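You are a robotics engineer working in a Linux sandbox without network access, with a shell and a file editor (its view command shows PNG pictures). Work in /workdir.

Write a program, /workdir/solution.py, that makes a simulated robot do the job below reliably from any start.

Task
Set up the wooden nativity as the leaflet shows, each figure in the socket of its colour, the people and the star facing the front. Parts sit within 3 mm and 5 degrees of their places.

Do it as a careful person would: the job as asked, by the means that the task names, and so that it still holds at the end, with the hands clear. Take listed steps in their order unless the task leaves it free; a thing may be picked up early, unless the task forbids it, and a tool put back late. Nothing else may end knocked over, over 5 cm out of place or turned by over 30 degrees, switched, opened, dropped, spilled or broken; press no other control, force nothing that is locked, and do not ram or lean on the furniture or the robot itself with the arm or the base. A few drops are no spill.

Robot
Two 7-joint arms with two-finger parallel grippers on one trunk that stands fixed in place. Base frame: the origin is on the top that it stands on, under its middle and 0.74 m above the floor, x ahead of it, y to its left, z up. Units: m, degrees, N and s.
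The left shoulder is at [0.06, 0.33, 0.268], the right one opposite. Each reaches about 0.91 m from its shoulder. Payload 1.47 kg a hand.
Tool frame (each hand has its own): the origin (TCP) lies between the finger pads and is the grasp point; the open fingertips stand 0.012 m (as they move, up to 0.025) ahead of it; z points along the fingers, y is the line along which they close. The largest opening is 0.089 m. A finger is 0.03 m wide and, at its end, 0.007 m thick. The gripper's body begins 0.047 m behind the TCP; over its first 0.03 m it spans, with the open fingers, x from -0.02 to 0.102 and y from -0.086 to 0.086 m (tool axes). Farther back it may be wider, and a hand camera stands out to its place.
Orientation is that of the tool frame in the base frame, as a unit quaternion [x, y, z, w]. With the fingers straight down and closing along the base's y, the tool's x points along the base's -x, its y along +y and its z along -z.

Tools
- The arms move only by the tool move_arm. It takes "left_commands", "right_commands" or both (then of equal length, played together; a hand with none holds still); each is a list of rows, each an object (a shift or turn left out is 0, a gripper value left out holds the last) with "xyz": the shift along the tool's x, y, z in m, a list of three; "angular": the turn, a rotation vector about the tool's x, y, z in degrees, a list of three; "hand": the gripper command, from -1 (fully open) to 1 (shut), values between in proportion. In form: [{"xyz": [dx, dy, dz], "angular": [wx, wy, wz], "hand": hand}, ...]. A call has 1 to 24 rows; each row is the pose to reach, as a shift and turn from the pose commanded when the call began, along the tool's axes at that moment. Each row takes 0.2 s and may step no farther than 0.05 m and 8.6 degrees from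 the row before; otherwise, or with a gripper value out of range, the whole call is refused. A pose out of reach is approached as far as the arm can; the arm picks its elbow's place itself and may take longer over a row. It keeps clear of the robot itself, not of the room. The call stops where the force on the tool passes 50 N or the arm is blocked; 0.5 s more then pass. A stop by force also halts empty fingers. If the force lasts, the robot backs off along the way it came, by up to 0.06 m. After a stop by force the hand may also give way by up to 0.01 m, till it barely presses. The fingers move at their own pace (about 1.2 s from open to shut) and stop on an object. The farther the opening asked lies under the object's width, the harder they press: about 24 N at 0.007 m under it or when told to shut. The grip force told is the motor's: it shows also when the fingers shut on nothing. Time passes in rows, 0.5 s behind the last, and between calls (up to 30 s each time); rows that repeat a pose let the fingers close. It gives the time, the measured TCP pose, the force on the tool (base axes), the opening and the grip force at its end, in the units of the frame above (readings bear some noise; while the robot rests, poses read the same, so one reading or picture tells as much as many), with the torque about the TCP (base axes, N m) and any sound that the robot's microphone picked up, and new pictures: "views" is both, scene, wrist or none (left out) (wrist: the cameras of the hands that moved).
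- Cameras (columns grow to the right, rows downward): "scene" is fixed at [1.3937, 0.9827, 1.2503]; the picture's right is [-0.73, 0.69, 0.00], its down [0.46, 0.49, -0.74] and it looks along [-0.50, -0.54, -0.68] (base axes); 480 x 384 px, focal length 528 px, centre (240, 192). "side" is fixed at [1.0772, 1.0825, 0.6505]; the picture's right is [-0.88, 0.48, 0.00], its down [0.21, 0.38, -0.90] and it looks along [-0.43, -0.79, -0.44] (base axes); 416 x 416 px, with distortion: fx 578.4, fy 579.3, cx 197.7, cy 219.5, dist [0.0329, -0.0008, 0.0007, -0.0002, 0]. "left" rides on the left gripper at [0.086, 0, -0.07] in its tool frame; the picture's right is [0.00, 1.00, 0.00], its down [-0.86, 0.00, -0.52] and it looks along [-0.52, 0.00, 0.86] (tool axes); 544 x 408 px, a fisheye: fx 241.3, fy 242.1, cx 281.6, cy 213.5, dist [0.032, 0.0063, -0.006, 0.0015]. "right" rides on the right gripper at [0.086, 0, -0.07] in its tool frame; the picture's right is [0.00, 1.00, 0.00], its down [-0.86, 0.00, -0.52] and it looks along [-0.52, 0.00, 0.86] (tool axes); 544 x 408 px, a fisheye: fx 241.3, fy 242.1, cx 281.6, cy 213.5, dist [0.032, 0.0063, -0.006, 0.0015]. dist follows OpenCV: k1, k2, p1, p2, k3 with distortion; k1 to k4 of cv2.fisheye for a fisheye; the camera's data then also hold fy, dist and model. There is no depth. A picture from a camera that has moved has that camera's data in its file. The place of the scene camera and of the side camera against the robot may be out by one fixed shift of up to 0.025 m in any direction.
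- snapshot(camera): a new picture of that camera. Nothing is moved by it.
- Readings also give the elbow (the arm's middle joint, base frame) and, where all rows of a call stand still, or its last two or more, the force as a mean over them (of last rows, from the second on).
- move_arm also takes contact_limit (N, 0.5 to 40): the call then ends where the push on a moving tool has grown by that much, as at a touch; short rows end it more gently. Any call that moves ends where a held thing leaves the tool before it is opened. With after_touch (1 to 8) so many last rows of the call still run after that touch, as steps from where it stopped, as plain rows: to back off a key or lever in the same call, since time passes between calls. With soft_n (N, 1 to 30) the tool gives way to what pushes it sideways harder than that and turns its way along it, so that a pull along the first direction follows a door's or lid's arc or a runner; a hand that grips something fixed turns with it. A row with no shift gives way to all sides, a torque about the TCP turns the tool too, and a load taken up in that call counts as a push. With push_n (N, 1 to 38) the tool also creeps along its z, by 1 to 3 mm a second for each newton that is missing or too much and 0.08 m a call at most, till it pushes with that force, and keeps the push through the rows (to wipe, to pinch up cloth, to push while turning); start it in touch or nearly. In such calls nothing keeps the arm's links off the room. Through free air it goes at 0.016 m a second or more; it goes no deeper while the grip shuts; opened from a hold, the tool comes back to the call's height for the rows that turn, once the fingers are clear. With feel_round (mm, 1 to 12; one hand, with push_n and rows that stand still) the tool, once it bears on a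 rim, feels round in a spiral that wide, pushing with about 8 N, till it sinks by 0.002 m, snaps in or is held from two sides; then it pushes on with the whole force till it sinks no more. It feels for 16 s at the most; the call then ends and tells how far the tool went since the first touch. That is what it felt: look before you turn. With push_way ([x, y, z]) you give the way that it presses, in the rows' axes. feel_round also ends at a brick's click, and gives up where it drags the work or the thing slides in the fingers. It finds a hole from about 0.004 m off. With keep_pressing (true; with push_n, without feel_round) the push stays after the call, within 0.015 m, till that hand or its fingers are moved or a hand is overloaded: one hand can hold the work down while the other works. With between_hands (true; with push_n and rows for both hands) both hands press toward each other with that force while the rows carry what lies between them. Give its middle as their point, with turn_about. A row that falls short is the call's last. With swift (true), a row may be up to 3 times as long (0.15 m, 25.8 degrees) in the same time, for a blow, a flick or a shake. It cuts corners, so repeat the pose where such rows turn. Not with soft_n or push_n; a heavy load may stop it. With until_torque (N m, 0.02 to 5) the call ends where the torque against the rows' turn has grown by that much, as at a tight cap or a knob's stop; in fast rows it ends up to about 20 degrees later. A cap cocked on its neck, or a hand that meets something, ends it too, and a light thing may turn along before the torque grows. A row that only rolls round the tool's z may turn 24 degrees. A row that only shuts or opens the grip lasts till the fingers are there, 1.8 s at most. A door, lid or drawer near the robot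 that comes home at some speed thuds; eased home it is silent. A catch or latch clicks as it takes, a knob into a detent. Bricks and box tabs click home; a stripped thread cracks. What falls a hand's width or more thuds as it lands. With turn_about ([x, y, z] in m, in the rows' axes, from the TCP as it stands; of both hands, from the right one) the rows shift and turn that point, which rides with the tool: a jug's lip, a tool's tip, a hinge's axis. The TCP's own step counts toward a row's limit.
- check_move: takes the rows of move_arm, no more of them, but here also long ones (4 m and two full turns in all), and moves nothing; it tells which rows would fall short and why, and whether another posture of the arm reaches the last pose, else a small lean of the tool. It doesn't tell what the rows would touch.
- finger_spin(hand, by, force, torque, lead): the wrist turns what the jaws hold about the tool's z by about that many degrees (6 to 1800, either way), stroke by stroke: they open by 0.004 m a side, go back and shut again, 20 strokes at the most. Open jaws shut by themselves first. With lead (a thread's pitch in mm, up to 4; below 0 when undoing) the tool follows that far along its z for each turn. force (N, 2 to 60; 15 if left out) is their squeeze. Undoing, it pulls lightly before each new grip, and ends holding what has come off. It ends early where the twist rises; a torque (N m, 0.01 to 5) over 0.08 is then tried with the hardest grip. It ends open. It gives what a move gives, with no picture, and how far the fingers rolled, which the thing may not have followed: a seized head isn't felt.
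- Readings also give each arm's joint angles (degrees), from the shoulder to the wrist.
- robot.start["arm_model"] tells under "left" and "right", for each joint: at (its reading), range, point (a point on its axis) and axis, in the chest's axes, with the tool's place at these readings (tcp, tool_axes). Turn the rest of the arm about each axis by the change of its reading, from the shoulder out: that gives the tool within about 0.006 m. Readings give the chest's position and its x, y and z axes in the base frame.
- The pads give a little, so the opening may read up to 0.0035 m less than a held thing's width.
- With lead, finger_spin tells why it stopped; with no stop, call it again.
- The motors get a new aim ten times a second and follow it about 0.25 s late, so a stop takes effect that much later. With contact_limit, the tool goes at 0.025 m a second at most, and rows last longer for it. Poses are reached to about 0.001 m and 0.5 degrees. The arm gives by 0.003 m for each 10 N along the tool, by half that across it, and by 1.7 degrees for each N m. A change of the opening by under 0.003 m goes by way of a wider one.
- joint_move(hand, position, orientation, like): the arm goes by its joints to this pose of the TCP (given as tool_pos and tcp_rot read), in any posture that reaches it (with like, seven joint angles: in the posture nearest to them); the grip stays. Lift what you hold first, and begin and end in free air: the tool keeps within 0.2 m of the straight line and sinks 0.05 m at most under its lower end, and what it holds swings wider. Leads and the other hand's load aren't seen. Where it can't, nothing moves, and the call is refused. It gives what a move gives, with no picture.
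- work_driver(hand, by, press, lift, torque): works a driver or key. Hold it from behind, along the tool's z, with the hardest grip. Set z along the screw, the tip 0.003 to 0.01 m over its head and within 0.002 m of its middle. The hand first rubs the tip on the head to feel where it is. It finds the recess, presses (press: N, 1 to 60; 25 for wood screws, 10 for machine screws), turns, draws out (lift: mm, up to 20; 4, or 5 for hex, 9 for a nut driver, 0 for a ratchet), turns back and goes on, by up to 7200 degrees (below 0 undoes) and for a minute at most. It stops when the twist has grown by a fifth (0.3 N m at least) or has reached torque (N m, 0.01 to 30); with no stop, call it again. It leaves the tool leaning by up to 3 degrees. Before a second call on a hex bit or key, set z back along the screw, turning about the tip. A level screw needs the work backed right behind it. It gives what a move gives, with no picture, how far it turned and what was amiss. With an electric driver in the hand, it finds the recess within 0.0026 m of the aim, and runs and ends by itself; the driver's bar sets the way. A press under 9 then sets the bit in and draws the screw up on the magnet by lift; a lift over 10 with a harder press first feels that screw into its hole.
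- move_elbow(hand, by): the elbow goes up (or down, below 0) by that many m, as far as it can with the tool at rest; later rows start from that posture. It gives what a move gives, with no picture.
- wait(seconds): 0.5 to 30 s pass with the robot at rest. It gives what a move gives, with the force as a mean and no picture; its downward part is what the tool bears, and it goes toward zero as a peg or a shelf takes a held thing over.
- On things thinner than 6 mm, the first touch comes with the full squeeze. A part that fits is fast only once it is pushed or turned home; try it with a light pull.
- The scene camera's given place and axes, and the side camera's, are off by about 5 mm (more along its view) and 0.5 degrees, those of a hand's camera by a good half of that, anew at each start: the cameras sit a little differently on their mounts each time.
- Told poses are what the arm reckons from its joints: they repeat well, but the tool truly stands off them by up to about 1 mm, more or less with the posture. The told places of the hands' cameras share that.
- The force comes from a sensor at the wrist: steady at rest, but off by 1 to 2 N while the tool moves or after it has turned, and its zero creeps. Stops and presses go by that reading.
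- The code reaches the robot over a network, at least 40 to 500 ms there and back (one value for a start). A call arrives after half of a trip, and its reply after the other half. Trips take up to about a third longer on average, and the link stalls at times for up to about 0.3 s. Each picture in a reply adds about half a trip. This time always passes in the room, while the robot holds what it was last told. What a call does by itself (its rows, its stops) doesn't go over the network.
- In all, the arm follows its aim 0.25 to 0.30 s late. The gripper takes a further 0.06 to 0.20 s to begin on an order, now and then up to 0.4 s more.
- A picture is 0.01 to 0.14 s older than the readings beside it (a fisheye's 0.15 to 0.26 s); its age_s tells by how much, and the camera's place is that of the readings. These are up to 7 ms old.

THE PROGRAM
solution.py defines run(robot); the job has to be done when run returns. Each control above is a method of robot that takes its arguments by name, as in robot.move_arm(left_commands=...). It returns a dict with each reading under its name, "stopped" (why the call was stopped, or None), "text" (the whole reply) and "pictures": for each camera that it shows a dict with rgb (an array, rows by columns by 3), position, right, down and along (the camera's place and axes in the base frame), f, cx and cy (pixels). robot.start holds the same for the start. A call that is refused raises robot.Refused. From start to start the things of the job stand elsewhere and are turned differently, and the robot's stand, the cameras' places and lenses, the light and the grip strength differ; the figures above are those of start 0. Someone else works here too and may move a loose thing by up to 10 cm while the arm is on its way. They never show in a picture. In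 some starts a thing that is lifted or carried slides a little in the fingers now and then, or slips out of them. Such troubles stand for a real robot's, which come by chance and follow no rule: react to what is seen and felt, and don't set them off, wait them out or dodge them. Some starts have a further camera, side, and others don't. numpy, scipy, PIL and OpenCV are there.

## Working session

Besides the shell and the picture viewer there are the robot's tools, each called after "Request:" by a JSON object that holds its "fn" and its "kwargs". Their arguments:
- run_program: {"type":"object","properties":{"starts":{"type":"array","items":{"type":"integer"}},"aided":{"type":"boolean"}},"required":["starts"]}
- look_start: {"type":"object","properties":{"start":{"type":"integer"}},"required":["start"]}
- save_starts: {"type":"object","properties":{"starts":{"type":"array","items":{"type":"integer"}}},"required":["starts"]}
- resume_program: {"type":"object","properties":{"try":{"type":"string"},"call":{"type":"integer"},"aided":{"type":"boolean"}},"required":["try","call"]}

Start 0 reads:
time: 0.0
left_tool_pos: [0.4424, 0.3107, 0.2829]
left_tcp_rot: [-0.001, 1.0, 0.0, 0.0]
left_wrist_force: [0.0, 0.0, 0.0]
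left_torque: [0.0, 0.0, 0.0]
left_grip_width: 0.0888
left_finger_force: 0.1
left_joint angles: [79.5, -43.7, -57.3, 124.0, -35.7, 84.6, -144.8]
left_elbow: [0.07, 0.517, 0.4997]
right_tool_pos: [0.6653, -0.3303, 0.216]
right_tcp_rot: [0.0, 1.0, 0.0, 0.0]
right_wrist_force: [0.0, 0.0, 0.0]
right_torque: [0.0, 0.0, 0.0]
right_grip_width: 0.0888
right_finger_force: 0.0
right_joint angles: [-40.4, 41.1, 59.7, 80.6, -35.5, 78.2, -159.9]
right_elbow: [0.2509, -0.433, 0.4711]
chest position: [-0.0, -0.0001, 0.2681]
chest axes: [[1.0, 0.0, 0.0], [0.0, 1.0, 0.0], [0.0, 0.0, 1.0]]
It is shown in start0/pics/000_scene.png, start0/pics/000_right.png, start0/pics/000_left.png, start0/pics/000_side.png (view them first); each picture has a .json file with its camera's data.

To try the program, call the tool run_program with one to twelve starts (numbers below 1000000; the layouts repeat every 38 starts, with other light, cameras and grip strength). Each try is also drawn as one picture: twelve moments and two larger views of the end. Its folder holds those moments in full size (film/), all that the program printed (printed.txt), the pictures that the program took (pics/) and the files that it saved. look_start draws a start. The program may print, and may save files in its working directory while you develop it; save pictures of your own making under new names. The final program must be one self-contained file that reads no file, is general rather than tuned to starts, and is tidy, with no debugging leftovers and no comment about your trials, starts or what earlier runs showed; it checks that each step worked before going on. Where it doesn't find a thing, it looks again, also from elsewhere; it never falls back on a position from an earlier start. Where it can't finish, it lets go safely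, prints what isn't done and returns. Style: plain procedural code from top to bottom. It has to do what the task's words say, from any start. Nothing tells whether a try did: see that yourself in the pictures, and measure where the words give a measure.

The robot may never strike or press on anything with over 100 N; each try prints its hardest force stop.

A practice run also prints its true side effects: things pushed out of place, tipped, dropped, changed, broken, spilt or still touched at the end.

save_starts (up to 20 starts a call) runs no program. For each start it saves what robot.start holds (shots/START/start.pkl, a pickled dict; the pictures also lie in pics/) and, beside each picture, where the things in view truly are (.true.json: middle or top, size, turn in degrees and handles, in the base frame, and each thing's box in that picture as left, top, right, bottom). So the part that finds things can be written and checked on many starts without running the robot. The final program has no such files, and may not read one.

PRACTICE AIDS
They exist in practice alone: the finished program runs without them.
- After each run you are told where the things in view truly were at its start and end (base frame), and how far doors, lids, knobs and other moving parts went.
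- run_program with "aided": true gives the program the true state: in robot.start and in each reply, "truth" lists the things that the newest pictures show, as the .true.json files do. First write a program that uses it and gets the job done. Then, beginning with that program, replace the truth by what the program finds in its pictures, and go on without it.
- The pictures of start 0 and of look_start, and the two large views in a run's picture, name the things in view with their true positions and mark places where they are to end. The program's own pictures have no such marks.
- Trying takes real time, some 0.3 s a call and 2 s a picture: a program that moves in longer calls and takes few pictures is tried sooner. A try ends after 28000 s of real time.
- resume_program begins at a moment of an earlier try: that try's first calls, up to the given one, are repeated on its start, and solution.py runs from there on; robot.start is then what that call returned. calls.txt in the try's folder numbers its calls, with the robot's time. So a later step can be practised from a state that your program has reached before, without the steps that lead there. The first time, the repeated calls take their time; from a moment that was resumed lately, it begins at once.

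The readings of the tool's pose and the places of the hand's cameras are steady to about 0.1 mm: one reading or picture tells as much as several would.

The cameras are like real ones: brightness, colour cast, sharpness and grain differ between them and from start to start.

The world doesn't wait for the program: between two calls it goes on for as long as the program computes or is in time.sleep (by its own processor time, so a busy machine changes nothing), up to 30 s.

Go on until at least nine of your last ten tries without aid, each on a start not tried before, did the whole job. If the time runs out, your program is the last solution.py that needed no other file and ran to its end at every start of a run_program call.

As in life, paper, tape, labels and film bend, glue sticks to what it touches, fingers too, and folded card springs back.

```bash
cd /workdir; ls -laR . | head -50; cat start0/pics/*.json; nproc; free -g; python3 -c "import cv2,scipy,numpy;print(cv2.__version__,scipy.__version__,numpy.__version__)"; pip list 2>/dev/null
```

```text
.:
total 16
drwxr-xr-x  4 agent agent 4096 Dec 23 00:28 .
drwxr-xr-x 22 root  root  4096 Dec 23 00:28 ..
drwxr-xr-x  2 agent agent 4096 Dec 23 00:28 pics
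drwxr-xr-x  3 agent agent 4096 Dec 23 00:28 start0

./pics:
total 8
drwxr-xr-x 2 agent agent 4096 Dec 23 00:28 .
drwxr-xr-x 4 agent agent 4096 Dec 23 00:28 ..

./start0:
total 12
drwxr-xr-x 3 agent agent 4096 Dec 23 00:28 .
drwxr-xr-x 4 agent agent 4096 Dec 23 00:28 ..
drwxr-xr-x 2 agent agent 4096 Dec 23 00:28 pics

./start0/pics:
total 1268
drwxr-xr-x 2 agent agent   4096 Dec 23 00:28 .
drwxr-xr-x 3 agent agent   4096 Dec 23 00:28 ..
-rw-r--r-- 1 agent agent    269 Jan  1  1970 000_left.json
-rw-r--r-- 1 agent agent 335504 Jan  1  1970 000_left.png
-rw-r--r-- 1 agent agent    270 Jan  1  1970 000_right.json
-rw-r--r-- 1 agent agent 278136 Jan  1  1970 000_right.png
-rw-r--r-- 1 agent agent    198 Jan  1  1970 000_scene.json
-rw-r--r-- 1 agent agent 339409 Jan  1  1970 000_scene.png
-rw-r--r-- 1 agent agent    277 Jan  1  1970 000_side.json
-rw-r--r-- 1 agent agent 315769 Jan  1  1970 000_side.png
{"position": [0.3559, 0.3099, 0.3527], "right": [-0.0012, 1.0, 0.0015], "down": [0.8559, 0.0003, 0.5171], "along": [0.5171, 0.0019, -0.8559], "f": 241.3, "cx": 281.6, "cy": 213.5, "fy": 242.1, "dist": [0.032, 0.0063, -0.006, 0.0015], "model": "fisheye", "age_s": 0.234}{"position": [0.5793, -0.3299, 0.2854], "right": [0.0005, 1.0, 0.0004], "down": [0.8557, -0.0006, 0.5174], "along": [0.5174, 0.0001, -0.8557], "f": 241.3, "cx": 281.6, "cy": 213.5, "fy": 242.1, "dist": [0.032, 0.0063, -0.006, 0.0015], "model": "fisheye", "age_s": 0.243}{"position": [1.3937, 0.9827, 1.2503], "right": [-0.7284, 0.6852, 0.0], "down": [0.4634, 0.4926, -0.7366], "along": [-0.5047, -0.5365, -0.6763], "f": 527.5, "cx": 240.0, "cy": 192.0, "age_s": 0.094}{"position": [1.0772, 1.0825, 0.6505], "right": [-0.8777, 0.4792, 0.0], "down": [0.2093, 0.3834, -0.8996], "along": [-0.4311, -0.7895, -0.4368], "f": 578.4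, "cx": 197.7, "cy": 219.5, "fy": 579.3, "dist": [0.0329, -0.0008, 0.0007, -0.0002, 0], "model": "radial", "age_s": 0.091}2
               total        used        free      shared  buff/cache   available
Mem:               3           0           3           0           0           3
Swap:              0           0           0
4.12.0 1.16.1 2.3.5
```

View /workdir/start0/pics/000_scene.png

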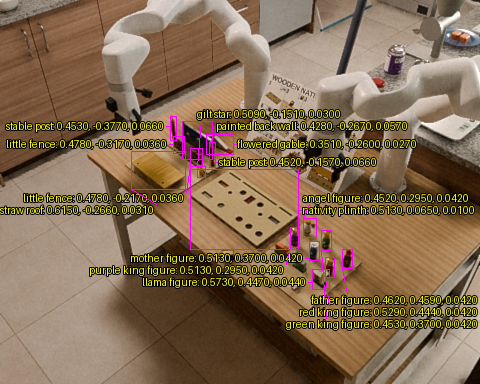

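View /workdir/start0/pics/000_right.png

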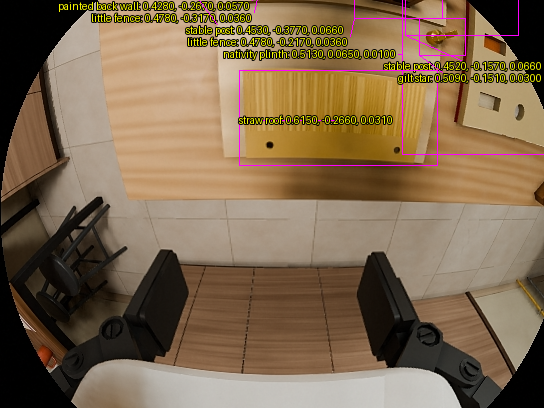

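View /workdir/start0/pics/000_left.png

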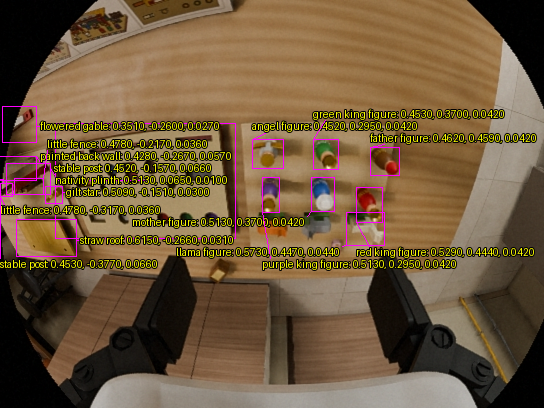

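View /workdir/start0/pics/000_side.png

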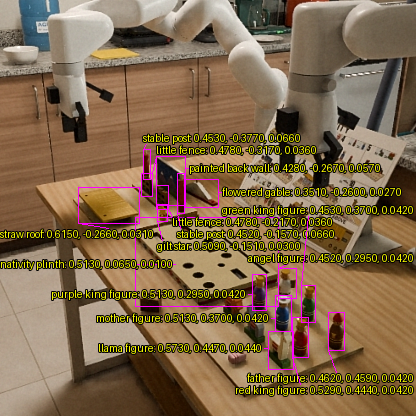

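Request:
{"fn": "save_starts", "kwargs": {"starts": [0,1,2,3,4,5,6,7,8,9,10,11,12,13,14,15,16,17,18,19]}}

```text
shots/0: start.pkl, pics/000_scene.true.json, pics/000_right.true.json, pics/000_left.true.json, pics/000_side.true.json
shots/1: start.pkl, pics/000_scene.true.json, pics/000_right.true.json, pics/000_left.true.json, pics/000_side.true.json
shots/2: start.pkl, pics/000_scene.true.json, pics/000_right.true.json, pics/000_left.true.json, pics/000_side.true.json
shots/3: start.pkl, pics/000_scene.true.json, pics/000_right.true.json, pics/000_left.true.json, pics/000_side.true.json
shots/4: start.pkl, pics/000_scene.true.json, pics/000_right.true.json, pics/000_left.true.json, pics/000_side.true.json
shots/5: start.pkl, pics/000_scene.true.json, pics/000_right.true.json, pics/000_left.true.json, pics/000_side.true.json
shots/6: start.pkl, pics/000_scene.true.json, pics/000_right.true.json, pics/000_left.true.json, pics/000_side.true.json
shots/7: start.pkl, pics/000_scene.true.json, pics/000_right.true.json, pics/000_left.true.json, pics/000_side.true.json
shots/8: start.pkl, pics/000_scene.true.json, pics/000_right.true.json, pics/000_left.true.json, pics/000_side.true.json
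shots/9: start.pkl, pics/000_scene.true.json, pics/000_right.true.json, pics/000_left.true.json, pics/000_side.true.json
shots/10: start.pkl, pics/000_scene.true.json, pics/000_right.true.json, pics/000_left.true.json, pics/000_side.true.json
shots/11: start.pkl, pics/000_scene.true.json, pics/000_right.true.json, pics/000_left.true.json, pics/000_side.true.json
shots/12: start.pkl, pics/000_scene.true.json, pics/000_right.true.json, pics/000_left.true.json, pics/000_side.true.json
shots/13: start.pkl, pics/000_scene.true.json, pics/000_right.true.json, pics/000_left.true.json, pics/000_side.true.json
shots/14: start.pkl, pics/000_scene.true.json, pics/000_right.true.json, pics/000_left.true.json, pics/000_side.true.json
shots/15: start.pkl, pics/000_scene.true.json, pics/000_right.true.json, pics/000_left.true.json, pics/000_side.true.json
shots/16: start.pkl, pics/000_scene.true.json, pics/000_right.true.json, pics/000_left.true.json, pics/000_side.true.json
shots/17: start.pkl, pics/000_scene.true.json, pics/000_right.true.json, pics/000_left.true.json, pics/000_side.true.json
shots/18: start.pkl, pics/000_scene.true.json, pics/000_right.true.json, pics/000_left.true.json, pics/000_side.true.json
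shots/19: start.pkl, pics/000_scene.true.json, pics/000_right.true.json, pics/000_left.true.json, pics/000_side.true.json
```

```bash
cd /workdir; ls -R shots/0; cat shots/0/pics/000_scene.true.json; echo; python3 -c "
import pickle
d=pickle.load(open('shots/0/start.pkl','rb'))
for k,v in d.items():
    if k!='pictures': print(k,repr(v))
for k,v in d['pictures'].items(): print(k,{a:(b if a!='rgb' else b.shape) for a,b in v.items()})
"
```

```text
shots/0:
pics
start.pkl

shots/0/pics:
000_left.json
000_left.png
000_left.true.json
000_right.json
000_right.png
000_right.true.json
000_scene.json
000_scene.png
000_scene.true.json
000_side.json
000_side.png
000_side.true.json
{"time_s": 0.0, "things": [{"name": "nativity plinth", "centre": [0.513, 0.065, 0.01], "size": [0.32, 0.19, 0.02], "yaw": 90.0, "tilt": 0, "foot_top_z": [0.0, 0.02], "box": [190, 169, 298, 249]}, {"name": "painted back wall", "centre": [0.428, -0.267, 0.057], "size": [0.16, 0.008, 0.098], "yaw": 90.0, "tilt": 0, "foot_top_z": [0.008, 0.106], "box": [182, 121, 212, 159]}, {"name": "little fence", "centre": [0.478, -0.317, 0.036], "size": [0.056, 0.008, 0.056], "yaw": 90.0, "tilt": 0, "foot_top_z": [0.008, 0.064], "box": [173, 136, 184, 153]}, {"name": "stable post", "centre": [0.453, -0.377, 0.066], "size": [0.016, 0.016, 0.116], "yaw": 90.0, "tilt": 0, "foot_top_z": [0.008, 0.124], "box": [170, 116, 176, 140]}, {"name": "little fence", "centre": [0.478, -0.217, 0.036], "size": [0.056, 0.008, 0.056], "yaw": 90.0, "tilt": 0, "foot_top_z": [0.008, 0.064], "box": [190, 148, 202, 166]}, {"name": "stable post", "centre": [0.452, -0.157, 0.066], "size": [0.016, 0.016, 0.116], "yaw": 90.0, "tilt": 0, "foot_top_z": [0.008, 0.124], "box": [209, 142, 215, 167]}, {"name": "straw roof", "centre": [0.615, -0.266, 0.031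], "size": [0.196, 0.094, 0.006], "yaw": 90.0, "tilt": 0, "foot_top_z": [0.028, 0.034], "box": [131, 151, 185, 189]}, {"name": "flowered gable", "centre": [0.351, -0.26, 0.027], "size": [0.168, 0.018, 0.053], "yaw": -81.0, "tilt": 0, "foot_top_z": [0.0, 0.053], "box": [206, 134, 233, 154]}, {"name": "gilt star", "centre": [0.509, -0.151, 0.03], "size": [0.03, 0.017, 0.044], "yaw": -59.0, "tilt": 0, "foot_top_z": [0.008, 0.052], "box": [197, 166, 205, 177]}, {"name": "mother figure", "centre": [0.513, 0.37, 0.042], "size": [0.024, 0.024, 0.068], "yaw": 90.0, "tilt": 0, "foot_top_z": [0.008, 0.076], "box": [309, 241, 319, 260]}, {"name": "father figure", "centre": [0.462, 0.459, 0.042], "size": [0.024, 0.024, 0.068], "yaw": 113.0, "tilt": 0, "foot_top_z": [0.008, 0.076], "box": [342, 249, 352, 268]}, {"name": "angel figure", "centre": [0.452, 0.295, 0.042], "size": [0.038, 0.026, 0.068], "yaw": 90.0, "tilt": 0, "foot_top_z": [0.008, 0.076], "box": [303, 218, 316, 237]}, {"name": "red king figure", "centre": [0.529, 0.444, 0.042], "size": [0.024, 0.024, 0.068], "yaw": 87.0, "tilt": 0, "foot_top_z": [0.008, 0.076], "box": [325, 257, 334, 277]}, {"name": "green king figure", "centre": [0.453, 0.37, 0.042], "size": [0.024, 0.024, 0.068], "yaw": 90.0, "tilt": 0, "foot_top_z": [0.008, 0.076], "box": [321, 230, 331, 250]}, {"name": "purple king figure", "centre": [0.513, 0.295, 0.042], "size": [0.024, 0.024, 0.068], "yaw": 90.0, "tilt": 0, "foot_top_z": [0.008, 0.076], "box": [290, 227, 299, 247]}, {"name": "llama figure", "centre": [0.573, 0.447, 0.044], "size": [0.045, 0.018, 0.071], "yaw": 90.0, "tilt": 0, "foot_top_z": [0.008, 0.079], "box": [312, 269, 329, 289]}]}
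stopped None
text 'time: 0.0\nleft_tool_pos: [0.4424, 0.3107, 0.2829]\nleft_tcp_rot: [-0.001, 1.0, 0.0, 0.0]\nleft_wrist_force: [0.0, 0.0, 0.0]\nleft_torque: [0.0, 0.0, 0.0]\nleft_grip_width: 0.0888\nleft_finger_force: 0.1\nleft_joint angles: [79.5, -43.7, -57.3, 124.0, -35.7, 84.6, -144.8]\nleft_elbow: [0.07, 0.517, 0.4997]\nright_tool_pos: [0.6653, -0.3303, 0.216]\nright_tcp_rot: [0.0, 1.0, 0.0, 0.0]\nright_wrist_force: [0.0, 0.0, 0.0]\nright_torque: [0.0, 0.0, 0.0]\nright_grip_width: 0.0888\nright_finger_force: 0.0\nright_joint angles: [-40.4, 41.1, 59.7, 80.6, -35.5, 78.2, -159.9]\nright_elbow: [0.2509, -0.433, 0.4711]\nchest position: [-0.0, -0.0001, 0.2681]\nchest axes: [[1.0, 0.0, 0.0], [0.0, 1.0, 0.0], [0.0, 0.0, 1.0]]'
time 0.0
left_tool_pos [0.4424, 0.3107, 0.2829]
left_tcp_rot [-0.001, 1.0, 0.0, 0.0]
left_wrist_force [0.0, 0.0, 0.0]
left_torque [0.0, 0.0, 0.0]
left_grip_width 0.0888
left_finger_force 0.1
left_joint angles [79.5, -43.7, -57.3, 124.0, -35.7, 84.6, -144.8]
left_elbow [0.07, 0.517, 0.4997]
right_tool_pos [0.6653, -0.3303, 0.216]
right_tcp_rot [0.0, 1.0, 0.0, 0.0]
right_wrist_force [0.0, 0.0, 0.0]
right_torque [0.0, 0.0, 0.0]
right_grip_width 0.0888
right_finger_force 0.0
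right_joint angles [-40.4, 41.1, 59.7, 80.6, -35.5, 78.2, -159.9]
right_elbow [0.2509, -0.433, 0.4711]
chest position [-0.0, -0.0001, 0.2681]
chest axes [[1.0, 0.0, 0.0], [0.0, 1.0, 0.0], [0.0, 0.0, 1.0]]
arm_model {'left': {'at': [79.55, -43.68, -57.26, 124.02, -35.72, 84.58, -144.84], 'range': [[-175.0, 175.0], [-116.0, 118.0], [-175.0, 175.0], [-3.0, 181.0], [-175.0, 175.0], [-95.0, 178.0], [-175.0, 175.0]], 'point': [[0.06, 0.33, 0.0], [0.06, 0.33, 0.0], [0.0233, 0.529, 0.2119], [0.0704, 0.5168, 0.2315], [0.3803, 0.3544, 0.2616], [0.3803, 0.3544, 0.2616], [0.4425, 0.3108, 0.1646]], 'axis': [[0.0, 0.0, -1.0], [0.9834, 0.1814, 0.0], [0.1253, -0.6792, -0.7232], [0.4215, 0.6963, -0.581], [-0.8145, 0.5723, 0.095], [0.5749, 0.8182, 0.0002], [0.0003, -0.0005, 1.0]], 'slides': [False, False, False, False, False, False, False], 'tcp': [0.4424, 0.3108, 0.0148], 'tool_axes': [[-1.0, -0.0011, 0.0003], [-0.0011, 1.0, 0.0005], [-0.0003, 0.0005, -1.0]]}, 'right': {'at': [-40.44, 41.14, 59.7, 80.61, -35.49, 78.2, -159.9], 'range': [[-175.0, 175.0], [-116.0, 118.0], [-175.0, 175.0], [-3.0, 181.0], [-175.0, 175.0], [-95.0, 178.0], [-175.0, 175.0]], 'point': [[0.06, -0.33, 0.0], [0.06, -0.33, 0.0], [0.2067, -0.455, 0.2207], [0.2513, -0.4335, 0.2032], [0.5938, -0.3564, 0.1949], [0.5938, -0.3564, 0.1949], [0.6652, -0.3304, 0.0979]], 'axis': [[0.0, 0.0, 1.0], [0.6486, 0.7611, 0.0], [0.5008, -0.4268, 0.753], [-0.1675, 0.8058, 0.5681], [0.9195, 0.3356, -0.2048], [-0.3429, 0.9394, -0.0003], [-0.0001, -0.0003, -1.0]], 'slides': [False, False, False, False, False, False, False], 'tcp': [0.6652, -0.3304, -0.0519], 'tool_axes': [[-1.0, 0.0008, 0.0001], [0.0008, 1.0, -0.0003], [-0.0001, -0.0003, -1.0]]}}
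scene {'position': array([1.3937, 0.9827, 1.2503]), 'right': array([-0.7284,  0.6852,  0.    ]), 'down': array([ 0.4634,  0.4926, -0.7366]), 'along': array([-0.5047, -0.5365, -0.6763]), 'f': 527.5, 'cx': 240.0, 'cy': 192.0, 'age_s': 0.094, 'rgb': (384, 480, 3)}
right {'position': array([ 0.5793, -0.3299,  0.2854]), 'right': array([5.e-04, 1.e+00, 4.e-04]), 'down': array([ 8.557e-01, -6.000e-04,  5.174e-01]), 'along': array([ 5.174e-01,  1.000e-04, -8.557e-01]), 'f': 241.3, 'cx': 281.6, 'cy': 213.5, 'fy': 242.1, 'dist': array([ 0.032 ,  0.0063, -0.006 ,  0.0015]), 'model': 'fisheye', 'age_s': 0.243, 'rgb': (408, 544, 3)}
left {'position': array([0.3559, 0.3099, 0.3527]), 'right': array([-0.0012,  1.    ,  0.0015]), 'down': array([8.559e-01, 3.000e-04, 5.171e-01]), 'along': array([ 0.5171,  0.0019, -0.8559]), 'f': 241.3, 'cx': 281.6, 'cy': 213.5, 'fy': 242.1, 'dist': array([ 0.032 ,  0.0063, -0.006 ,  0.0015]), 'model': 'fisheye', 'age_s': 0.234, 'rgb': (408, 544, 3)}
side {'position': array([1.0772, 1.0825, 0.6505]), 'right': array([-0.8777,  0.4792,  0.    ]), 'down': array([ 0.2093,  0.3834, -0.8996]), 'along': array([-0.4311, -0.7895, -0.4368]), 'f': 578.4, 'cx': 197.7, 'cy': 219.5, 'fy': 579.3, 'dist': array([ 0.0329, -0.0008,  0.0007, -0.0002,  0.    ]), 'model': 'radial', 'age_s': 0.091, 'rgb': (416, 416, 3)}
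```

Request:
{"fn": "save_starts", "kwargs": {"starts": [20,21,22,23,24,25,26,27,28,29,30,31,32,33,34,35,36,37]}}

```text
shots/20: start.pkl, pics/000_scene.true.json, pics/000_right.true.json, pics/000_left.true.json, pics/000_side.true.json
shots/21: start.pkl, pics/000_scene.true.json, pics/000_right.true.json, pics/000_left.true.json, pics/000_side.true.json
shots/22: start.pkl, pics/000_scene.true.json, pics/000_right.true.json, pics/000_left.true.json, pics/000_side.true.json
shots/23: start.pkl, pics/000_scene.true.json, pics/000_right.true.json, pics/000_left.true.json, pics/000_side.true.json
shots/24: start.pkl, pics/000_scene.true.json, pics/000_right.true.json, pics/000_left.true.json, pics/000_side.true.json
shots/25: start.pkl, pics/000_scene.true.json, pics/000_right.true.json, pics/000_left.true.json, pics/000_side.true.json
shots/26: start.pkl, pics/000_scene.true.json, pics/000_right.true.json, pics/000_left.true.json, pics/000_side.true.json
shots/27: start.pkl, pics/000_scene.true.json, pics/000_right.true.json, pics/000_left.true.json, pics/000_side.true.json
shots/28: start.pkl, pics/000_scene.true.json, pics/000_right.true.json, pics/000_left.true.json, pics/000_side.true.json
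shots/29: start.pkl, pics/000_scene.true.json, pics/000_right.true.json, pics/000_left.true.json, pics/000_side.true.json
shots/30: start.pkl, pics/000_scene.true.json, pics/000_right.true.json, pics/000_left.true.json, pics/000_side.true.json
shots/31: start.pkl, pics/000_scene.true.json, pics/000_right.true.json, pics/000_left.true.json, pics/000_side.true.json
shots/32: start.pkl, pics/000_scene.true.json, pics/000_right.true.json, pics/000_left.true.json, pics/000_side.true.json
shots/33: start.pkl, pics/000_scene.true.json, pics/000_right.true.json, pics/000_left.true.json, pics/000_side.true.json
shots/34: start.pkl, pics/000_scene.true.json, pics/000_right.true.json, pics/000_left.true.json, pics/000_side.true.json
shots/35: start.pkl, pics/000_scene.true.json, pics/000_right.true.json, pics/000_left.true.json, pics/000_side.true.json
shots/36: start.pkl, pics/000_scene.true.json, pics/000_right.true.json, pics/000_left.true.json, pics/000_side.true.json
shots/37: start.pkl, pics/000_scene.true.json, pics/000_right.true.json, pics/000_left.true.json, pics/000_side.true.json
```

```bash
cd /workdir; cat > tr.py <<'E'
import json,glob,pickle,sys
def truth(s):
    out={}
    for f in sorted(glob.glob(f'shots/{s}/pics/*.true.json')):
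        j=json.load(open(f))
        for t in j['things']:
            out[(t['name'],tuple(t.get('centre',t.get('top',[]))))]=t
    return list(out.values())
if __name__=='__main__':
  for s in map(int,sys.argv[1:]):
    d=pickle.load(open(f'shots/{s}/start.pkl','rb'))
    print('---',s,d['left_tool_pos'],d['right_tool_pos'],d['chest position'])
    for t in sorted(truth(s),key=lambda t:t['name']): print({k:v for k,v in t.items() if k!='box'}.values())
E
python3 tr.py 0 1 2 3 | sed 's/dict_values//'
python3 - <<'E'
import pickle,numpy as np
from PIL import Image
for g in range(2):
    ims=[pickle.load(open(f'/workdir/shots/{s}/start.pkl','rb'))['pictures']['side']['rgb'] for s in range(g*6,g*6+6)]
    print([i.shape for i in ims])
    ims=[np.array(Image.fromarray(i).resize((624,624),Image.LANCZOS)) for i in ims]
    Image.fromarray(np.vstack([np.hstack(ims[:3]),np.hstack(ims[3:])])).save(f'/workdir/pics/side{g}.png')
E
```

```text
--- 0 [0.4424, 0.3107, 0.2829] [0.6653, -0.3303, 0.216] [-0.0, -0.0001, 0.2681]
(['angel figure', [0.452, 0.295, 0.042], [0.038, 0.026, 0.068], 90.0, 0, [0.008, 0.076]])
(['father figure', [0.462, 0.459, 0.042], [0.024, 0.024, 0.068], 113.0, 0, [0.008, 0.076]])
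(['flowered gable', [0.351, -0.26, 0.027], [0.168, 0.018, 0.053], -81.0, 0, [0.0, 0.053]])
(['gilt star', [0.509, -0.151, 0.03], [0.03, 0.017, 0.044], -59.0, 0, [0.008, 0.052]])
(['green king figure', [0.453, 0.37, 0.042], [0.024, 0.024, 0.068], 90.0, 0, [0.008, 0.076]])
(['little fence', [0.478, -0.317, 0.036], [0.056, 0.008, 0.056], 90.0, 0, [0.008, 0.064]])
(['little fence', [0.478, -0.217, 0.036], [0.056, 0.008, 0.056], 90.0, 0, [0.008, 0.064]])
(['llama figure', [0.573, 0.447, 0.044], [0.045, 0.018, 0.071], 90.0, 0, [0.008, 0.079]])
(['mother figure', [0.513, 0.37, 0.042], [0.024, 0.024, 0.068], 90.0, 0, [0.008, 0.076]])
(['nativity plinth', [0.513, 0.065, 0.01], [0.32, 0.19, 0.02], 90.0, 0, [0.0, 0.02]])
(['painted back wall', [0.428, -0.267, 0.057], [0.16, 0.008, 0.098], 90.0, 0, [0.008, 0.106]])
(['purple king figure', [0.513, 0.295, 0.042], [0.024, 0.024, 0.068], 90.0, 0, [0.008, 0.076]])
(['red king figure', [0.529, 0.444, 0.042], [0.024, 0.024, 0.068], 87.0, 0, [0.008, 0.076]])
(['stable post', [0.453, -0.377, 0.066], [0.016, 0.016, 0.116], 90.0, 0, [0.008, 0.124]])
(['stable post', [0.452, -0.157, 0.066], [0.016, 0.016, 0.116], 90.0, 0, [0.008, 0.124]])
(['straw roof', [0.615, -0.266, 0.031], [0.196, 0.094, 0.006], 90.0, 0, [0.028, 0.034]])
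--- 1 [0.3931, 0.2441, 0.2739] [0.4824, -0.095, 0.3145] [0.0, 0.0, 0.2681]
(['angel figure', [0.445, 0.294, 0.042], [0.038, 0.026, 0.068], 90.0, 0, [0.008, 0.076]])
(['father figure', [0.445, 0.444, 0.042], [0.024, 0.024, 0.068], 90.0, 0, [0.008, 0.076]])
(['flowered gable', [0.71, -0.261, 0.027], [0.168, 0.018, 0.053], -100.0, 0, [0.0, 0.053]])
(['gilt star', [0.531, -0.155, 0.03], [0.03, 0.017, 0.044], 90.0, 0, [0.008, 0.052]])
(['green king figure', [0.445, 0.369, 0.042], [0.024, 0.024, 0.068], 90.0, 0, [0.008, 0.076]])
(['little fence', [0.481, -0.305, 0.036], [0.056, 0.008, 0.056], 90.0, 0, [0.008, 0.064]])
(['little fence', [0.481, -0.205, 0.036], [0.056, 0.008, 0.056], 90.0, 0, [0.008, 0.064]])
(['llama figure', [0.565, 0.446, 0.044], [0.045, 0.018, 0.071], 90.0, 0, [0.008, 0.079]])
(['mother figure', [0.505, 0.369, 0.042], [0.024, 0.024, 0.068], 90.0, 0, [0.008, 0.076]])
(['nativity plinth', [0.536, 0.042, 0.01], [0.32, 0.19, 0.02], -178.0, 0, [0.0, 0.02]])
(['painted back wall', [0.431, -0.255, 0.057], [0.16, 0.008, 0.098], 90.0, 0, [0.008, 0.106]])
(['purple king figure', [0.506, 0.294, 0.042], [0.024, 0.024, 0.068], 90.0, 0, [0.008, 0.076]])
(['red king figure', [0.505, 0.444, 0.042], [0.024, 0.024, 0.068], 90.0, 0, [0.008, 0.076]])
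(['stable post', [0.455, -0.365, 0.066], [0.016, 0.016, 0.116], 90.0, 0, [0.008, 0.124]])
(['stable post', [0.455, -0.145, 0.066], [0.016, 0.016, 0.116], 90.0, 0, [0.008, 0.124]])
(['straw roof', [0.618, -0.255, 0.031], [0.196, 0.094, 0.006], 90.0, 0, [0.028, 0.034]])
--- 2 [0.41, 0.2147, 0.275] [0.5495, -0.3302, 0.2751] [-0.0001, 0.0, 0.268]
(['angel figure', [0.402, 0.245, 0.042], [0.038, 0.026, 0.068], 90.0, 0, [0.008, 0.076]])
(['father figure', [0.403, 0.395, 0.042], [0.024, 0.024, 0.068], 90.0, 0, [0.008, 0.076]])
(['flowered gable', [0.665, -0.222, 0.027], [0.168, 0.018, 0.053], -93.0, 0, [0.0, 0.053]])
(['gilt star', [0.473, -0.207, 0.03], [0.03, 0.017, 0.044], 93.0, 0, [0.008, 0.052]])
(['green king figure', [0.403, 0.32, 0.042], [0.024, 0.024, 0.068], 90.0, 0, [0.008, 0.076]])
(['little fence', [0.431, -0.36, 0.036], [0.056, 0.008, 0.056], 93.0, 0, [0.008, 0.064]])
(['little fence', [0.426, -0.26, 0.036], [0.056, 0.008, 0.056], 93.0, 0, [0.008, 0.064]])
(['llama figure', [0.523, 0.397, 0.044], [0.045, 0.018, 0.071], 90.0, 0, [0.008, 0.079]])
(['mother figure', [0.463, 0.32, 0.042], [0.024, 0.024, 0.068], 90.0, 0, [0.008, 0.076]])
(['nativity plinth', [0.463, 0.015, 0.01], [0.32, 0.19, 0.02], 90.0, 0, [0.0, 0.02]])
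(['painted back wall', [0.378, -0.312, 0.057], [0.16, 0.008, 0.098], 93.0, 0, [0.008, 0.106]])
(['purple king figure', [0.463, 0.245, 0.042], [0.024, 0.024, 0.068], 90.0, 0, [0.008, 0.076]])
(['red king figure', [0.476, 0.38, 0.042], [0.024, 0.024, 0.068], -77.0, 0, [0.008, 0.076]])
(['stable post', [0.408, -0.421, 0.066], [0.016, 0.016, 0.116], 93.0, 0, [0.008, 0.124]])
(['stable post', [0.396, -0.201, 0.066], [0.016, 0.016, 0.116], 93.0, 0, [0.008, 0.124]])
(['straw roof', [0.565, -0.302, 0.031], [0.196, 0.094, 0.006], 93.0, 0, [0.028, 0.034]])
--- 3 [0.4176, 0.1991, 0.2563] [0.3631, -0.1465, 0.3155] [0.0001, 0.0, 0.2681]
(['angel figure', [0.452, 0.245, 0.042], [0.038, 0.026, 0.068], 90.0, 0, [0.008, 0.076]])
(['father figure', [0.453, 0.395, 0.042], [0.024, 0.024, 0.068], 90.0, 0, [0.008, 0.076]])
(['flowered gable', [0.531, -0.335, 0.035], [0.168, 0.018, 0.053], 90.0, 0, [0.008, 0.061]])
(['gilt star', [0.531, -0.205, 0.03], [0.03, 0.017, 0.044], 90.0, 0, [0.008, 0.052]])
(['green king figure', [0.453, 0.32, 0.042], [0.024, 0.024, 0.068], 90.0, 0, [0.008, 0.076]])
(['little fence', [0.481, -0.355, 0.036], [0.056, 0.008, 0.056], 90.0, 0, [0.008, 0.064]])
(['little fence', [0.481, -0.255, 0.036], [0.056, 0.008, 0.056], 90.0, 0, [0.008, 0.064]])
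(['llama figure', [0.573, 0.397, 0.044], [0.045, 0.018, 0.071], 90.0, 0, [0.008, 0.079]])
(['mother figure', [0.513, 0.32, 0.042], [0.024, 0.024, 0.068], 90.0, 0, [0.008, 0.076]])
(['nativity plinth', [0.513, 0.015, 0.01], [0.32, 0.19, 0.02], 90.0, 0, [0.0, 0.02]])
(['painted back wall', [0.431, -0.305, 0.057], [0.16, 0.008, 0.098], 90.0, 0, [0.008, 0.106]])
(['purple king figure', [0.513, 0.245, 0.042], [0.024, 0.024, 0.068], 90.0, 0, [0.008, 0.076]])
(['red king figure', [0.533, 0.397, 0.042], [0.024, 0.024, 0.068], -48.0, 0, [0.008, 0.076]])
(['stable post', [0.455, -0.415, 0.066], [0.016, 0.016, 0.116], 90.0, 0, [0.008, 0.124]])
(['stable post', [0.455, -0.195, 0.066], [0.016, 0.016, 0.116], 90.0, 0, [0.008, 0.124]])
(['straw roof', [0.618, -0.305, 0.031], [0.196, 0.094, 0.006], 90.0, 0, [0.028, 0.034]])
[(416, 416, 3), (416, 416, 3), (416, 416, 3), (416, 416, 3), (416, 416, 3), (416, 416, 3)]
[(416, 416, 3), (416, 416, 3), (416, 416, 3), (416, 416, 3), (416, 416, 3), (416, 416, 3)]
```

View /workdir/pics/side0.png

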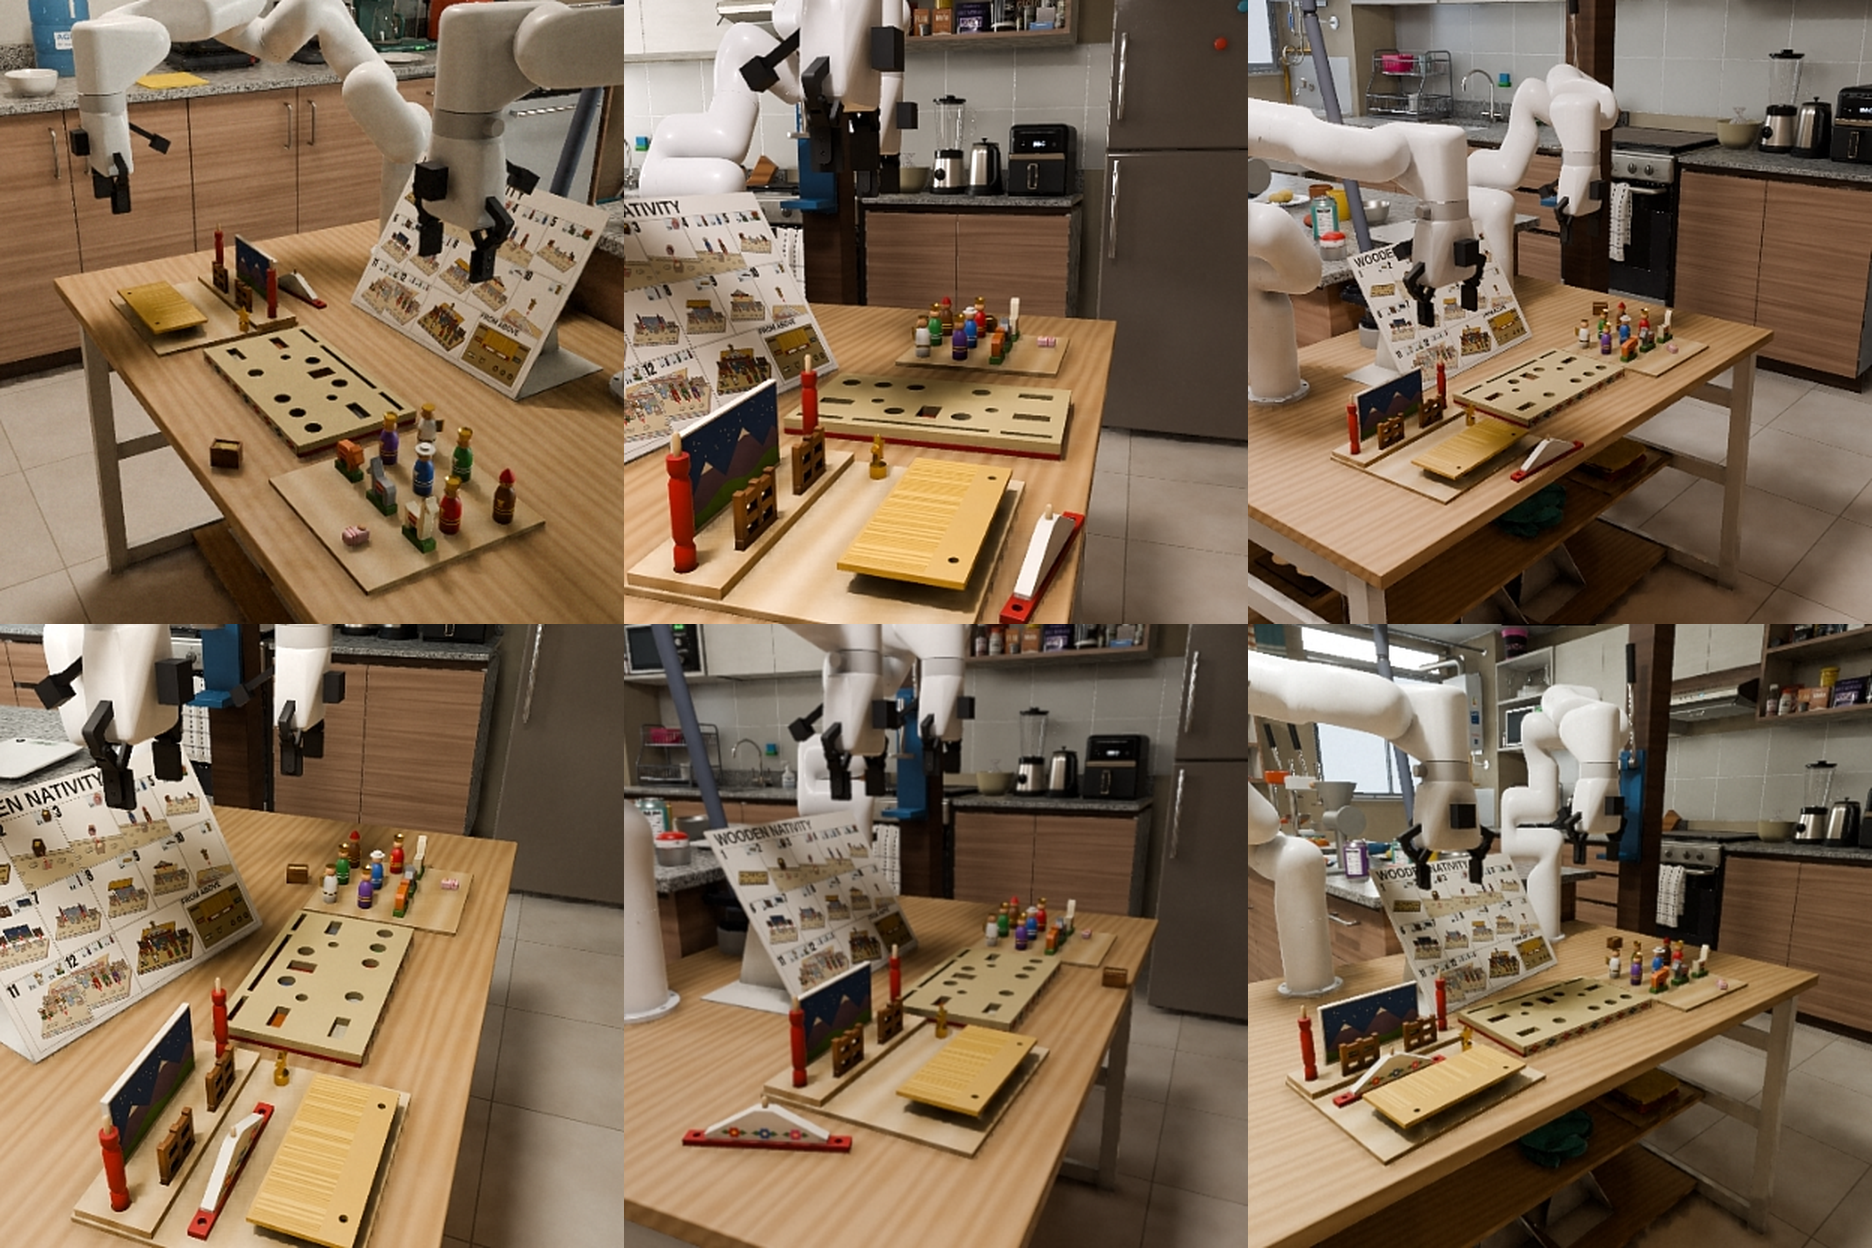

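```bash
cd /workdir; python3 - <<'E'
from tr import *
import collections
D=collections.defaultdict(list)
for s in range(38):
    for t in truth(s): D[t['name']].append((s,t))
for n,l in D.items():
    print(n,len(l),set(tuple(t['size']) for s,t in l))
for n in ['nativity plinth','flowered gable','gilt star','painted back wall','straw roof','angel figure','red king figure','father figure']:
    print(n); print('; '.join(f"{s}:{t['centre'][0]:.3f},{t['centre'][1]:.3f},{t['foot_top_z'][0]*1000:.0f},{t['yaw']:.0f}"+(f",T{t['tilt']}" if t['tilt'] else '') for s,t in D[n]))
E
python3 - <<'E'
import pickle,numpy as np
from PIL import Image
for g in range(3):
    ims=[pickle.load(open(f'/workdir/shots/{s}/start.pkl','rb'))['pictures']['scene']['rgb'] for s in range(g*12,g*12+12)]
    print([i.shape for i in ims])
    Image.fromarray(np.vstack([np.hstack(ims[i*4:i*4+4]) for i in range(3)])).save(f'/workdir/pics/scene{g}.png')
E
```

```text
nativity plinth 38 {(0.32, 0.19, 0.02)}
painted back wall 38 {(0.16, 0.008, 0.098)}
little fence 76 {(0.056, 0.008, 0.056)}
stable post 76 {(0.016, 0.016, 0.116)}
straw roof 38 {(0.196, 0.094, 0.006)}
flowered gable 38 {(0.168, 0.018, 0.053)}
gilt star 38 {(0.03, 0.017, 0.044)}
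mother figure 38 {(0.024, 0.024, 0.068)}
father figure 38 {(0.024, 0.024, 0.068)}
angel figure 38 {(0.038, 0.026, 0.068)}
red king figure 38 {(0.024, 0.024, 0.068)}
green king figure 38 {(0.024, 0.024, 0.068)}
purple king figure 38 {(0.024, 0.024, 0.068)}
llama figure 38 {(0.045, 0.018, 0.071)}
nativity plinth
0:0.513,0.065,0,90; 1:0.536,0.042,0,-178; 2:0.463,0.015,0,90; 3:0.513,0.015,0,90; 4:0.513,-0.035,0,90; 5:0.513,-0.035,0,90; 6:0.513,-0.035,0,90; 7:0.513,-0.035,0,90; 8:0.540,-0.075,0,-168; 9:0.513,-0.035,0,90; 10:0.572,-0.018,0,180; 11:0.513,-0.035,0,90; 12:0.504,0.009,0,92; 13:0.513,0.065,0,90; 14:0.513,0.015,0,90; 15:0.536,-0.056,0,-176; 16:0.480,-0.120,0,6; 17:0.491,-0.038,0,92; 18:0.489,0.057,0,92; 19:0.510,0.002,0,89; 20:0.540,0.020,0,-6; 21:0.513,-0.035,0,90; 22:0.491,-0.038,0,90; 23:0.513,-0.035,0,90; 24:0.463,0.015,0,90; 25:0.510,-0.043,0,91; 26:0.498,-0.043,0,-3; 27:0.452,-0.039,0,90; 28:0.513,-0.035,0,90; 29:0.546,0.018,0,-176; 30:0.557,-0.101,0,1; 31:0.558,-0.052,0,-1; 32:0.492,0.009,0,87; 33:0.513,0.065,0,90; 34:0.513,-0.035,0,90; 35:0.513,-0.035,0,90; 36:0.513,-0.035,0,90; 37:0.513,-0.035,0,90
flowered gable
0:0.351,-0.260,0,-81; 1:0.710,-0.261,0,-100; 2:0.665,-0.222,0,-93; 3:0.531,-0.335,8,90; 4:0.465,-0.544,0,20; 5:0.554,-0.385,8,96; 6:0.373,-0.382,0,113; 7:0.536,-0.427,8,-85; 8:0.330,-0.552,0,8; 9:0.523,-0.377,8,87; 10:0.419,-0.478,0,43; 11:0.677,-0.058,0,-103; 12:0.536,-0.340,8,90; 13:0.519,-0.384,8,-87; 14:0.683,-0.051,0,-119; 15:0.320,-0.479,0,-97; 16:0.301,-0.512,0,73; 17:0.337,-0.491,0,107; 18:0.658,0.055,0,-93; 19:0.530,-0.350,8,89; 20:0.258,-0.343,0,148; 21:0.520,-0.399,8,84; 22:0.429,-0.582,0,174; 23:0.533,-0.398,8,88; 24:0.227,-0.429,0,-60; 25:0.695,-0.384,0,-89; 26:0.293,-0.320,0,67; 27:0.635,-0.057,0,83; 28:0.473,-0.566,0,138; 29:0.483,-0.472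,0,15; 30:0.355,-0.341,0,-92; 31:0.541,-0.344,8,92; 32:0.333,-0.334,0,50; 33:0.354,-0.225,0,84; 34:0.333,-0.309,0,23,T3; 35:0.371,-0.366,0,-107; 36:0.375,-0.354,0,-90; 37:0.286,-0.337,0,161
gilt star
0:0.509,-0.151,8,-59; 1:0.531,-0.155,8,90; 2:0.473,-0.207,8,93; 3:0.531,-0.205,8,90; 4:0.529,-0.249,8,87; 5:0.541,-0.256,8,96; 6:0.538,-0.260,8,95; 7:0.519,-0.262,8,177; 8:0.530,-0.256,8,87; 9:0.529,-0.247,8,87; 10:0.531,-0.155,8,90; 11:0.547,-0.253,8,93; 12:0.536,-0.210,8,90; 13:0.527,-0.165,8,-71; 14:0.531,-0.205,8,90; 15:0.531,-0.255,8,90; 16:0.481,-0.315,8,90; 17:0.531,-0.255,8,90; 18:0.535,-0.175,8,56; 19:0.533,-0.220,8,89; 20:0.518,-0.146,8,-30; 21:0.532,-0.269,8,84; 22:0.531,-0.255,8,90; 23:0.536,-0.268,8,88; 24:0.470,-0.197,8,-2; 25:0.531,-0.255,8,90; 26:0.481,-0.205,8,90; 27:0.469,-0.241,8,-88; 28:0.531,-0.255,8,90; 29:0.531,-0.155,8,90; 30:0.537,-0.257,8,89; 31:0.525,-0.200,8,64; 32:0.542,-0.216,8,89; 33:0.540,-0.155,8,91; 34:0.531,-0.255,8,90; 35:0.531,-0.255,8,90; 36:0.525,-0.254,8,90; 37:0.552,-0.264,8,145
painted back wall
0:0.428,-0.267,8,90; 1:0.431,-0.255,8,90; 2:0.378,-0.312,8,93; 3:0.431,-0.305,8,90; 4:0.425,-0.344,8,87; 5:0.451,-0.365,8,96; 6:0.446,-0.368,8,95; 7:0.441,-0.360,8,93; 8:0.425,-0.350,8,87; 9:0.424,-0.341,8,87; 10:0.431,-0.255,8,90; 11:0.452,-0.358,8,93; 12:0.436,-0.310,8,90; 13:0.440,-0.253,8,87; 14:0.431,-0.305,8,90; 15:0.431,-0.355,8,90; 16:0.381,-0.415,8,90; 17:0.431,-0.355,8,90; 18:0.442,-0.254,8,89; 19:0.431,-0.317,8,89; 20:0.440,-0.262,8,92; 21:0.423,-0.359,8,84; 22:0.431,-0.355,8,90; 23:0.434,-0.365,8,88; 24:0.389,-0.316,8,91; 25:0.431,-0.355,8,90; 26:0.381,-0.305,8,90; 27:0.371,-0.354,8,87; 28:0.431,-0.355,8,90; 29:0.431,-0.255,8,90; 30:0.434,-0.354,8,89; 31:0.440,-0.318,8,92; 32:0.440,-0.315,8,89; 33:0.442,-0.257,8,91; 34:0.431,-0.355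,8,90; 35:0.431,-0.355,8,90; 36:0.425,-0.355,8,90; 37:0.444,-0.352,8,90
straw roof
0:0.615,-0.266,28,90; 1:0.618,-0.255,28,90; 2:0.565,-0.302,28,93; 3:0.618,-0.305,28,90; 4:0.611,-0.353,28,87; 5:0.637,-0.346,28,96; 6:0.633,-0.352,28,95; 7:0.628,-0.350,28,93; 8:0.612,-0.361,28,87; 9:0.611,-0.351,28,87; 10:0.618,-0.255,28,90; 11:0.639,-0.348,28,93; 12:0.623,-0.310,28,90; 13:0.627,-0.262,28,87; 14:0.618,-0.305,28,90; 15:0.618,-0.355,28,90; 16:0.568,-0.415,28,90; 17:0.618,-0.355,28,90; 18:0.629,-0.259,28,89; 19:0.618,-0.322,28,89; 20:0.627,-0.254,28,92; 21:0.609,-0.377,28,84; 22:0.618,-0.355,28,90; 23:0.621,-0.370,28,88; 24:0.576,-0.312,28,91; 25:0.618,-0.355,28,90; 26:0.568,-0.305,28,90; 27:0.557,-0.363,28,87; 28:0.618,-0.355,28,90; 29:0.618,-0.255,28,90; 30:0.621,-0.358,28,89; 31:0.627,-0.310,28,92; 32:0.627,-0.317,28,89; 33:0.629,-0.253,28,91; 34:0.618,-0.355,28,90; 35:0.618,-0.355,28,90; 36:0.612,-0.354,28,90; 37:0.631,-0.353,28,90
angel figure
0:0.452,0.295,8,90; 1:0.445,0.294,8,90; 2:0.402,0.245,8,90; 3:0.452,0.245,8,90; 4:0.452,0.195,8,90; 5:0.452,0.195,8,90; 6:0.452,0.195,8,90; 7:0.452,0.195,8,90; 8:0.452,0.195,8,90; 9:0.452,0.195,8,90; 10:0.452,0.295,8,90; 11:0.452,0.195,8,90; 12:0.452,0.245,8,90; 13:0.452,0.295,8,90; 14:0.452,0.245,8,90; 15:0.452,0.195,8,90; 16:0.402,0.145,8,90; 17:0.436,0.186,8,91; 18:0.452,0.295,8,90; 19:0.452,0.245,8,90; 20:0.452,0.295,8,90; 21:0.452,0.195,8,90; 22:0.452,0.186,8,97; 23:0.452,0.195,8,90; 24:0.402,0.245,8,90; 25:0.452,0.195,8,90; 26:0.402,0.245,8,90; 27:0.402,0.195,8,90; 28:0.452,0.195,8,90; 29:0.452,0.295,8,90; 30:0.452,0.195,8,90; 31:0.452,0.245,8,90; 32:0.452,0.245,8,90; 33:0.452,0.295,8,90; 34:0.452,0.195,8,90; 35:0.434,0.194,8,90; 36:0.452,0.195,8,90; 37:0.452,0.195,8,90
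red king figure
0:0.529,0.444,8,87; 1:0.505,0.444,8,90; 2:0.476,0.380,8,-77; 3:0.533,0.397,8,-48; 4:0.513,0.345,8,90; 5:0.513,0.345,8,90; 6:0.513,0.345,8,90; 7:0.513,0.345,8,90; 8:0.518,0.354,8,-160; 9:0.508,0.360,8,-49; 10:0.513,0.445,8,90; 11:0.530,0.330,8,-142; 12:0.513,0.395,8,90; 13:0.513,0.431,8,-55; 14:0.513,0.395,8,90; 15:0.513,0.345,8,90; 16:0.462,0.313,8,-75; 17:0.493,0.337,8,91; 18:0.513,0.445,8,90; 19:0.532,0.388,8,0; 20:0.513,0.445,8,90; 21:0.497,0.360,8,-97; 22:0.494,0.343,8,97; 23:0.513,0.345,8,90; 24:0.475,0.405,8,-166; 25:0.507,0.337,8,104; 26:0.463,0.395,8,90; 27:0.463,0.345,8,90; 28:0.528,0.329,8,74; 29:0.513,0.445,8,90; 30:0.513,0.345,8,90; 31:0.506,0.414,8,25; 32:0.513,0.395,8,90; 33:0.508,0.431,8,-158; 34:0.513,0.345,8,90; 35:0.482,0.355,8,-104; 36:0.513,0.345,8,90; 37:0.513,0.345,8,90
father figure
0:0.462,0.459,8,113; 1:0.445,0.444,8,90; 2:0.403,0.395,8,90; 3:0.453,0.395,8,90; 4:0.453,0.345,8,90; 5:0.472,0.357,8,-152; 6:0.453,0.345,8,90; 7:0.453,0.345,8,90; 8:0.453,0.345,8,90; 9:0.453,0.345,8,90; 10:0.453,0.445,8,90; 11:0.453,0.345,8,90; 12:0.434,0.375,8,1; 13:0.453,0.445,8,90; 14:0.453,0.395,8,90; 15:0.453,0.345,8,90; 16:0.403,0.295,8,90; 17:0.434,0.347,8,-180; 18:0.470,0.428,8,-57; 19:0.453,0.395,8,90; 20:0.453,0.445,8,90; 21:0.441,0.344,8,160; 22:0.434,0.335,8,97; 23:0.444,0.362,8,7; 24:0.422,0.400,8,96; 25:0.453,0.345,8,90; 26:0.403,0.395,8,90; 27:0.403,0.345,8,90; 28:0.471,0.342,8,-161; 29:0.453,0.445,8,90; 30:0.453,0.345,8,90; 31:0.453,0.395,8,90; 32:0.433,0.415,8,-98; 33:0.453,0.445,8,90; 34:0.456,0.327,8,143; 35:0.434,0.344,8,90; 36:0.453,0.345,8,90; 37:0.453,0.345,8,90
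[(384, 480, 3), (384, 480, 3), (384, 480, 3), (384, 480, 3), (384, 480, 3), (384, 480, 3), (384, 480, 3), (384, 480, 3), (384, 480, 3), (384, 480, 3), (384, 480, 3), (384, 480, 3)]
[(384, 480, 3), (384, 480, 3), (384, 480, 3), (384, 480, 3), (384, 480, 3), (384, 480, 3), (384, 480, 3), (384, 480, 3), (384, 480, 3), (384, 480, 3), (384, 480, 3), (384, 480, 3)]
[(384, 480, 3), (384, 480, 3), (384, 480, 3), (384, 480, 3), (384, 480, 3), (384, 480, 3), (384, 480, 3), (384, 480, 3), (384, 480, 3), (384, 480, 3), (384, 480, 3), (384, 480, 3)]
```

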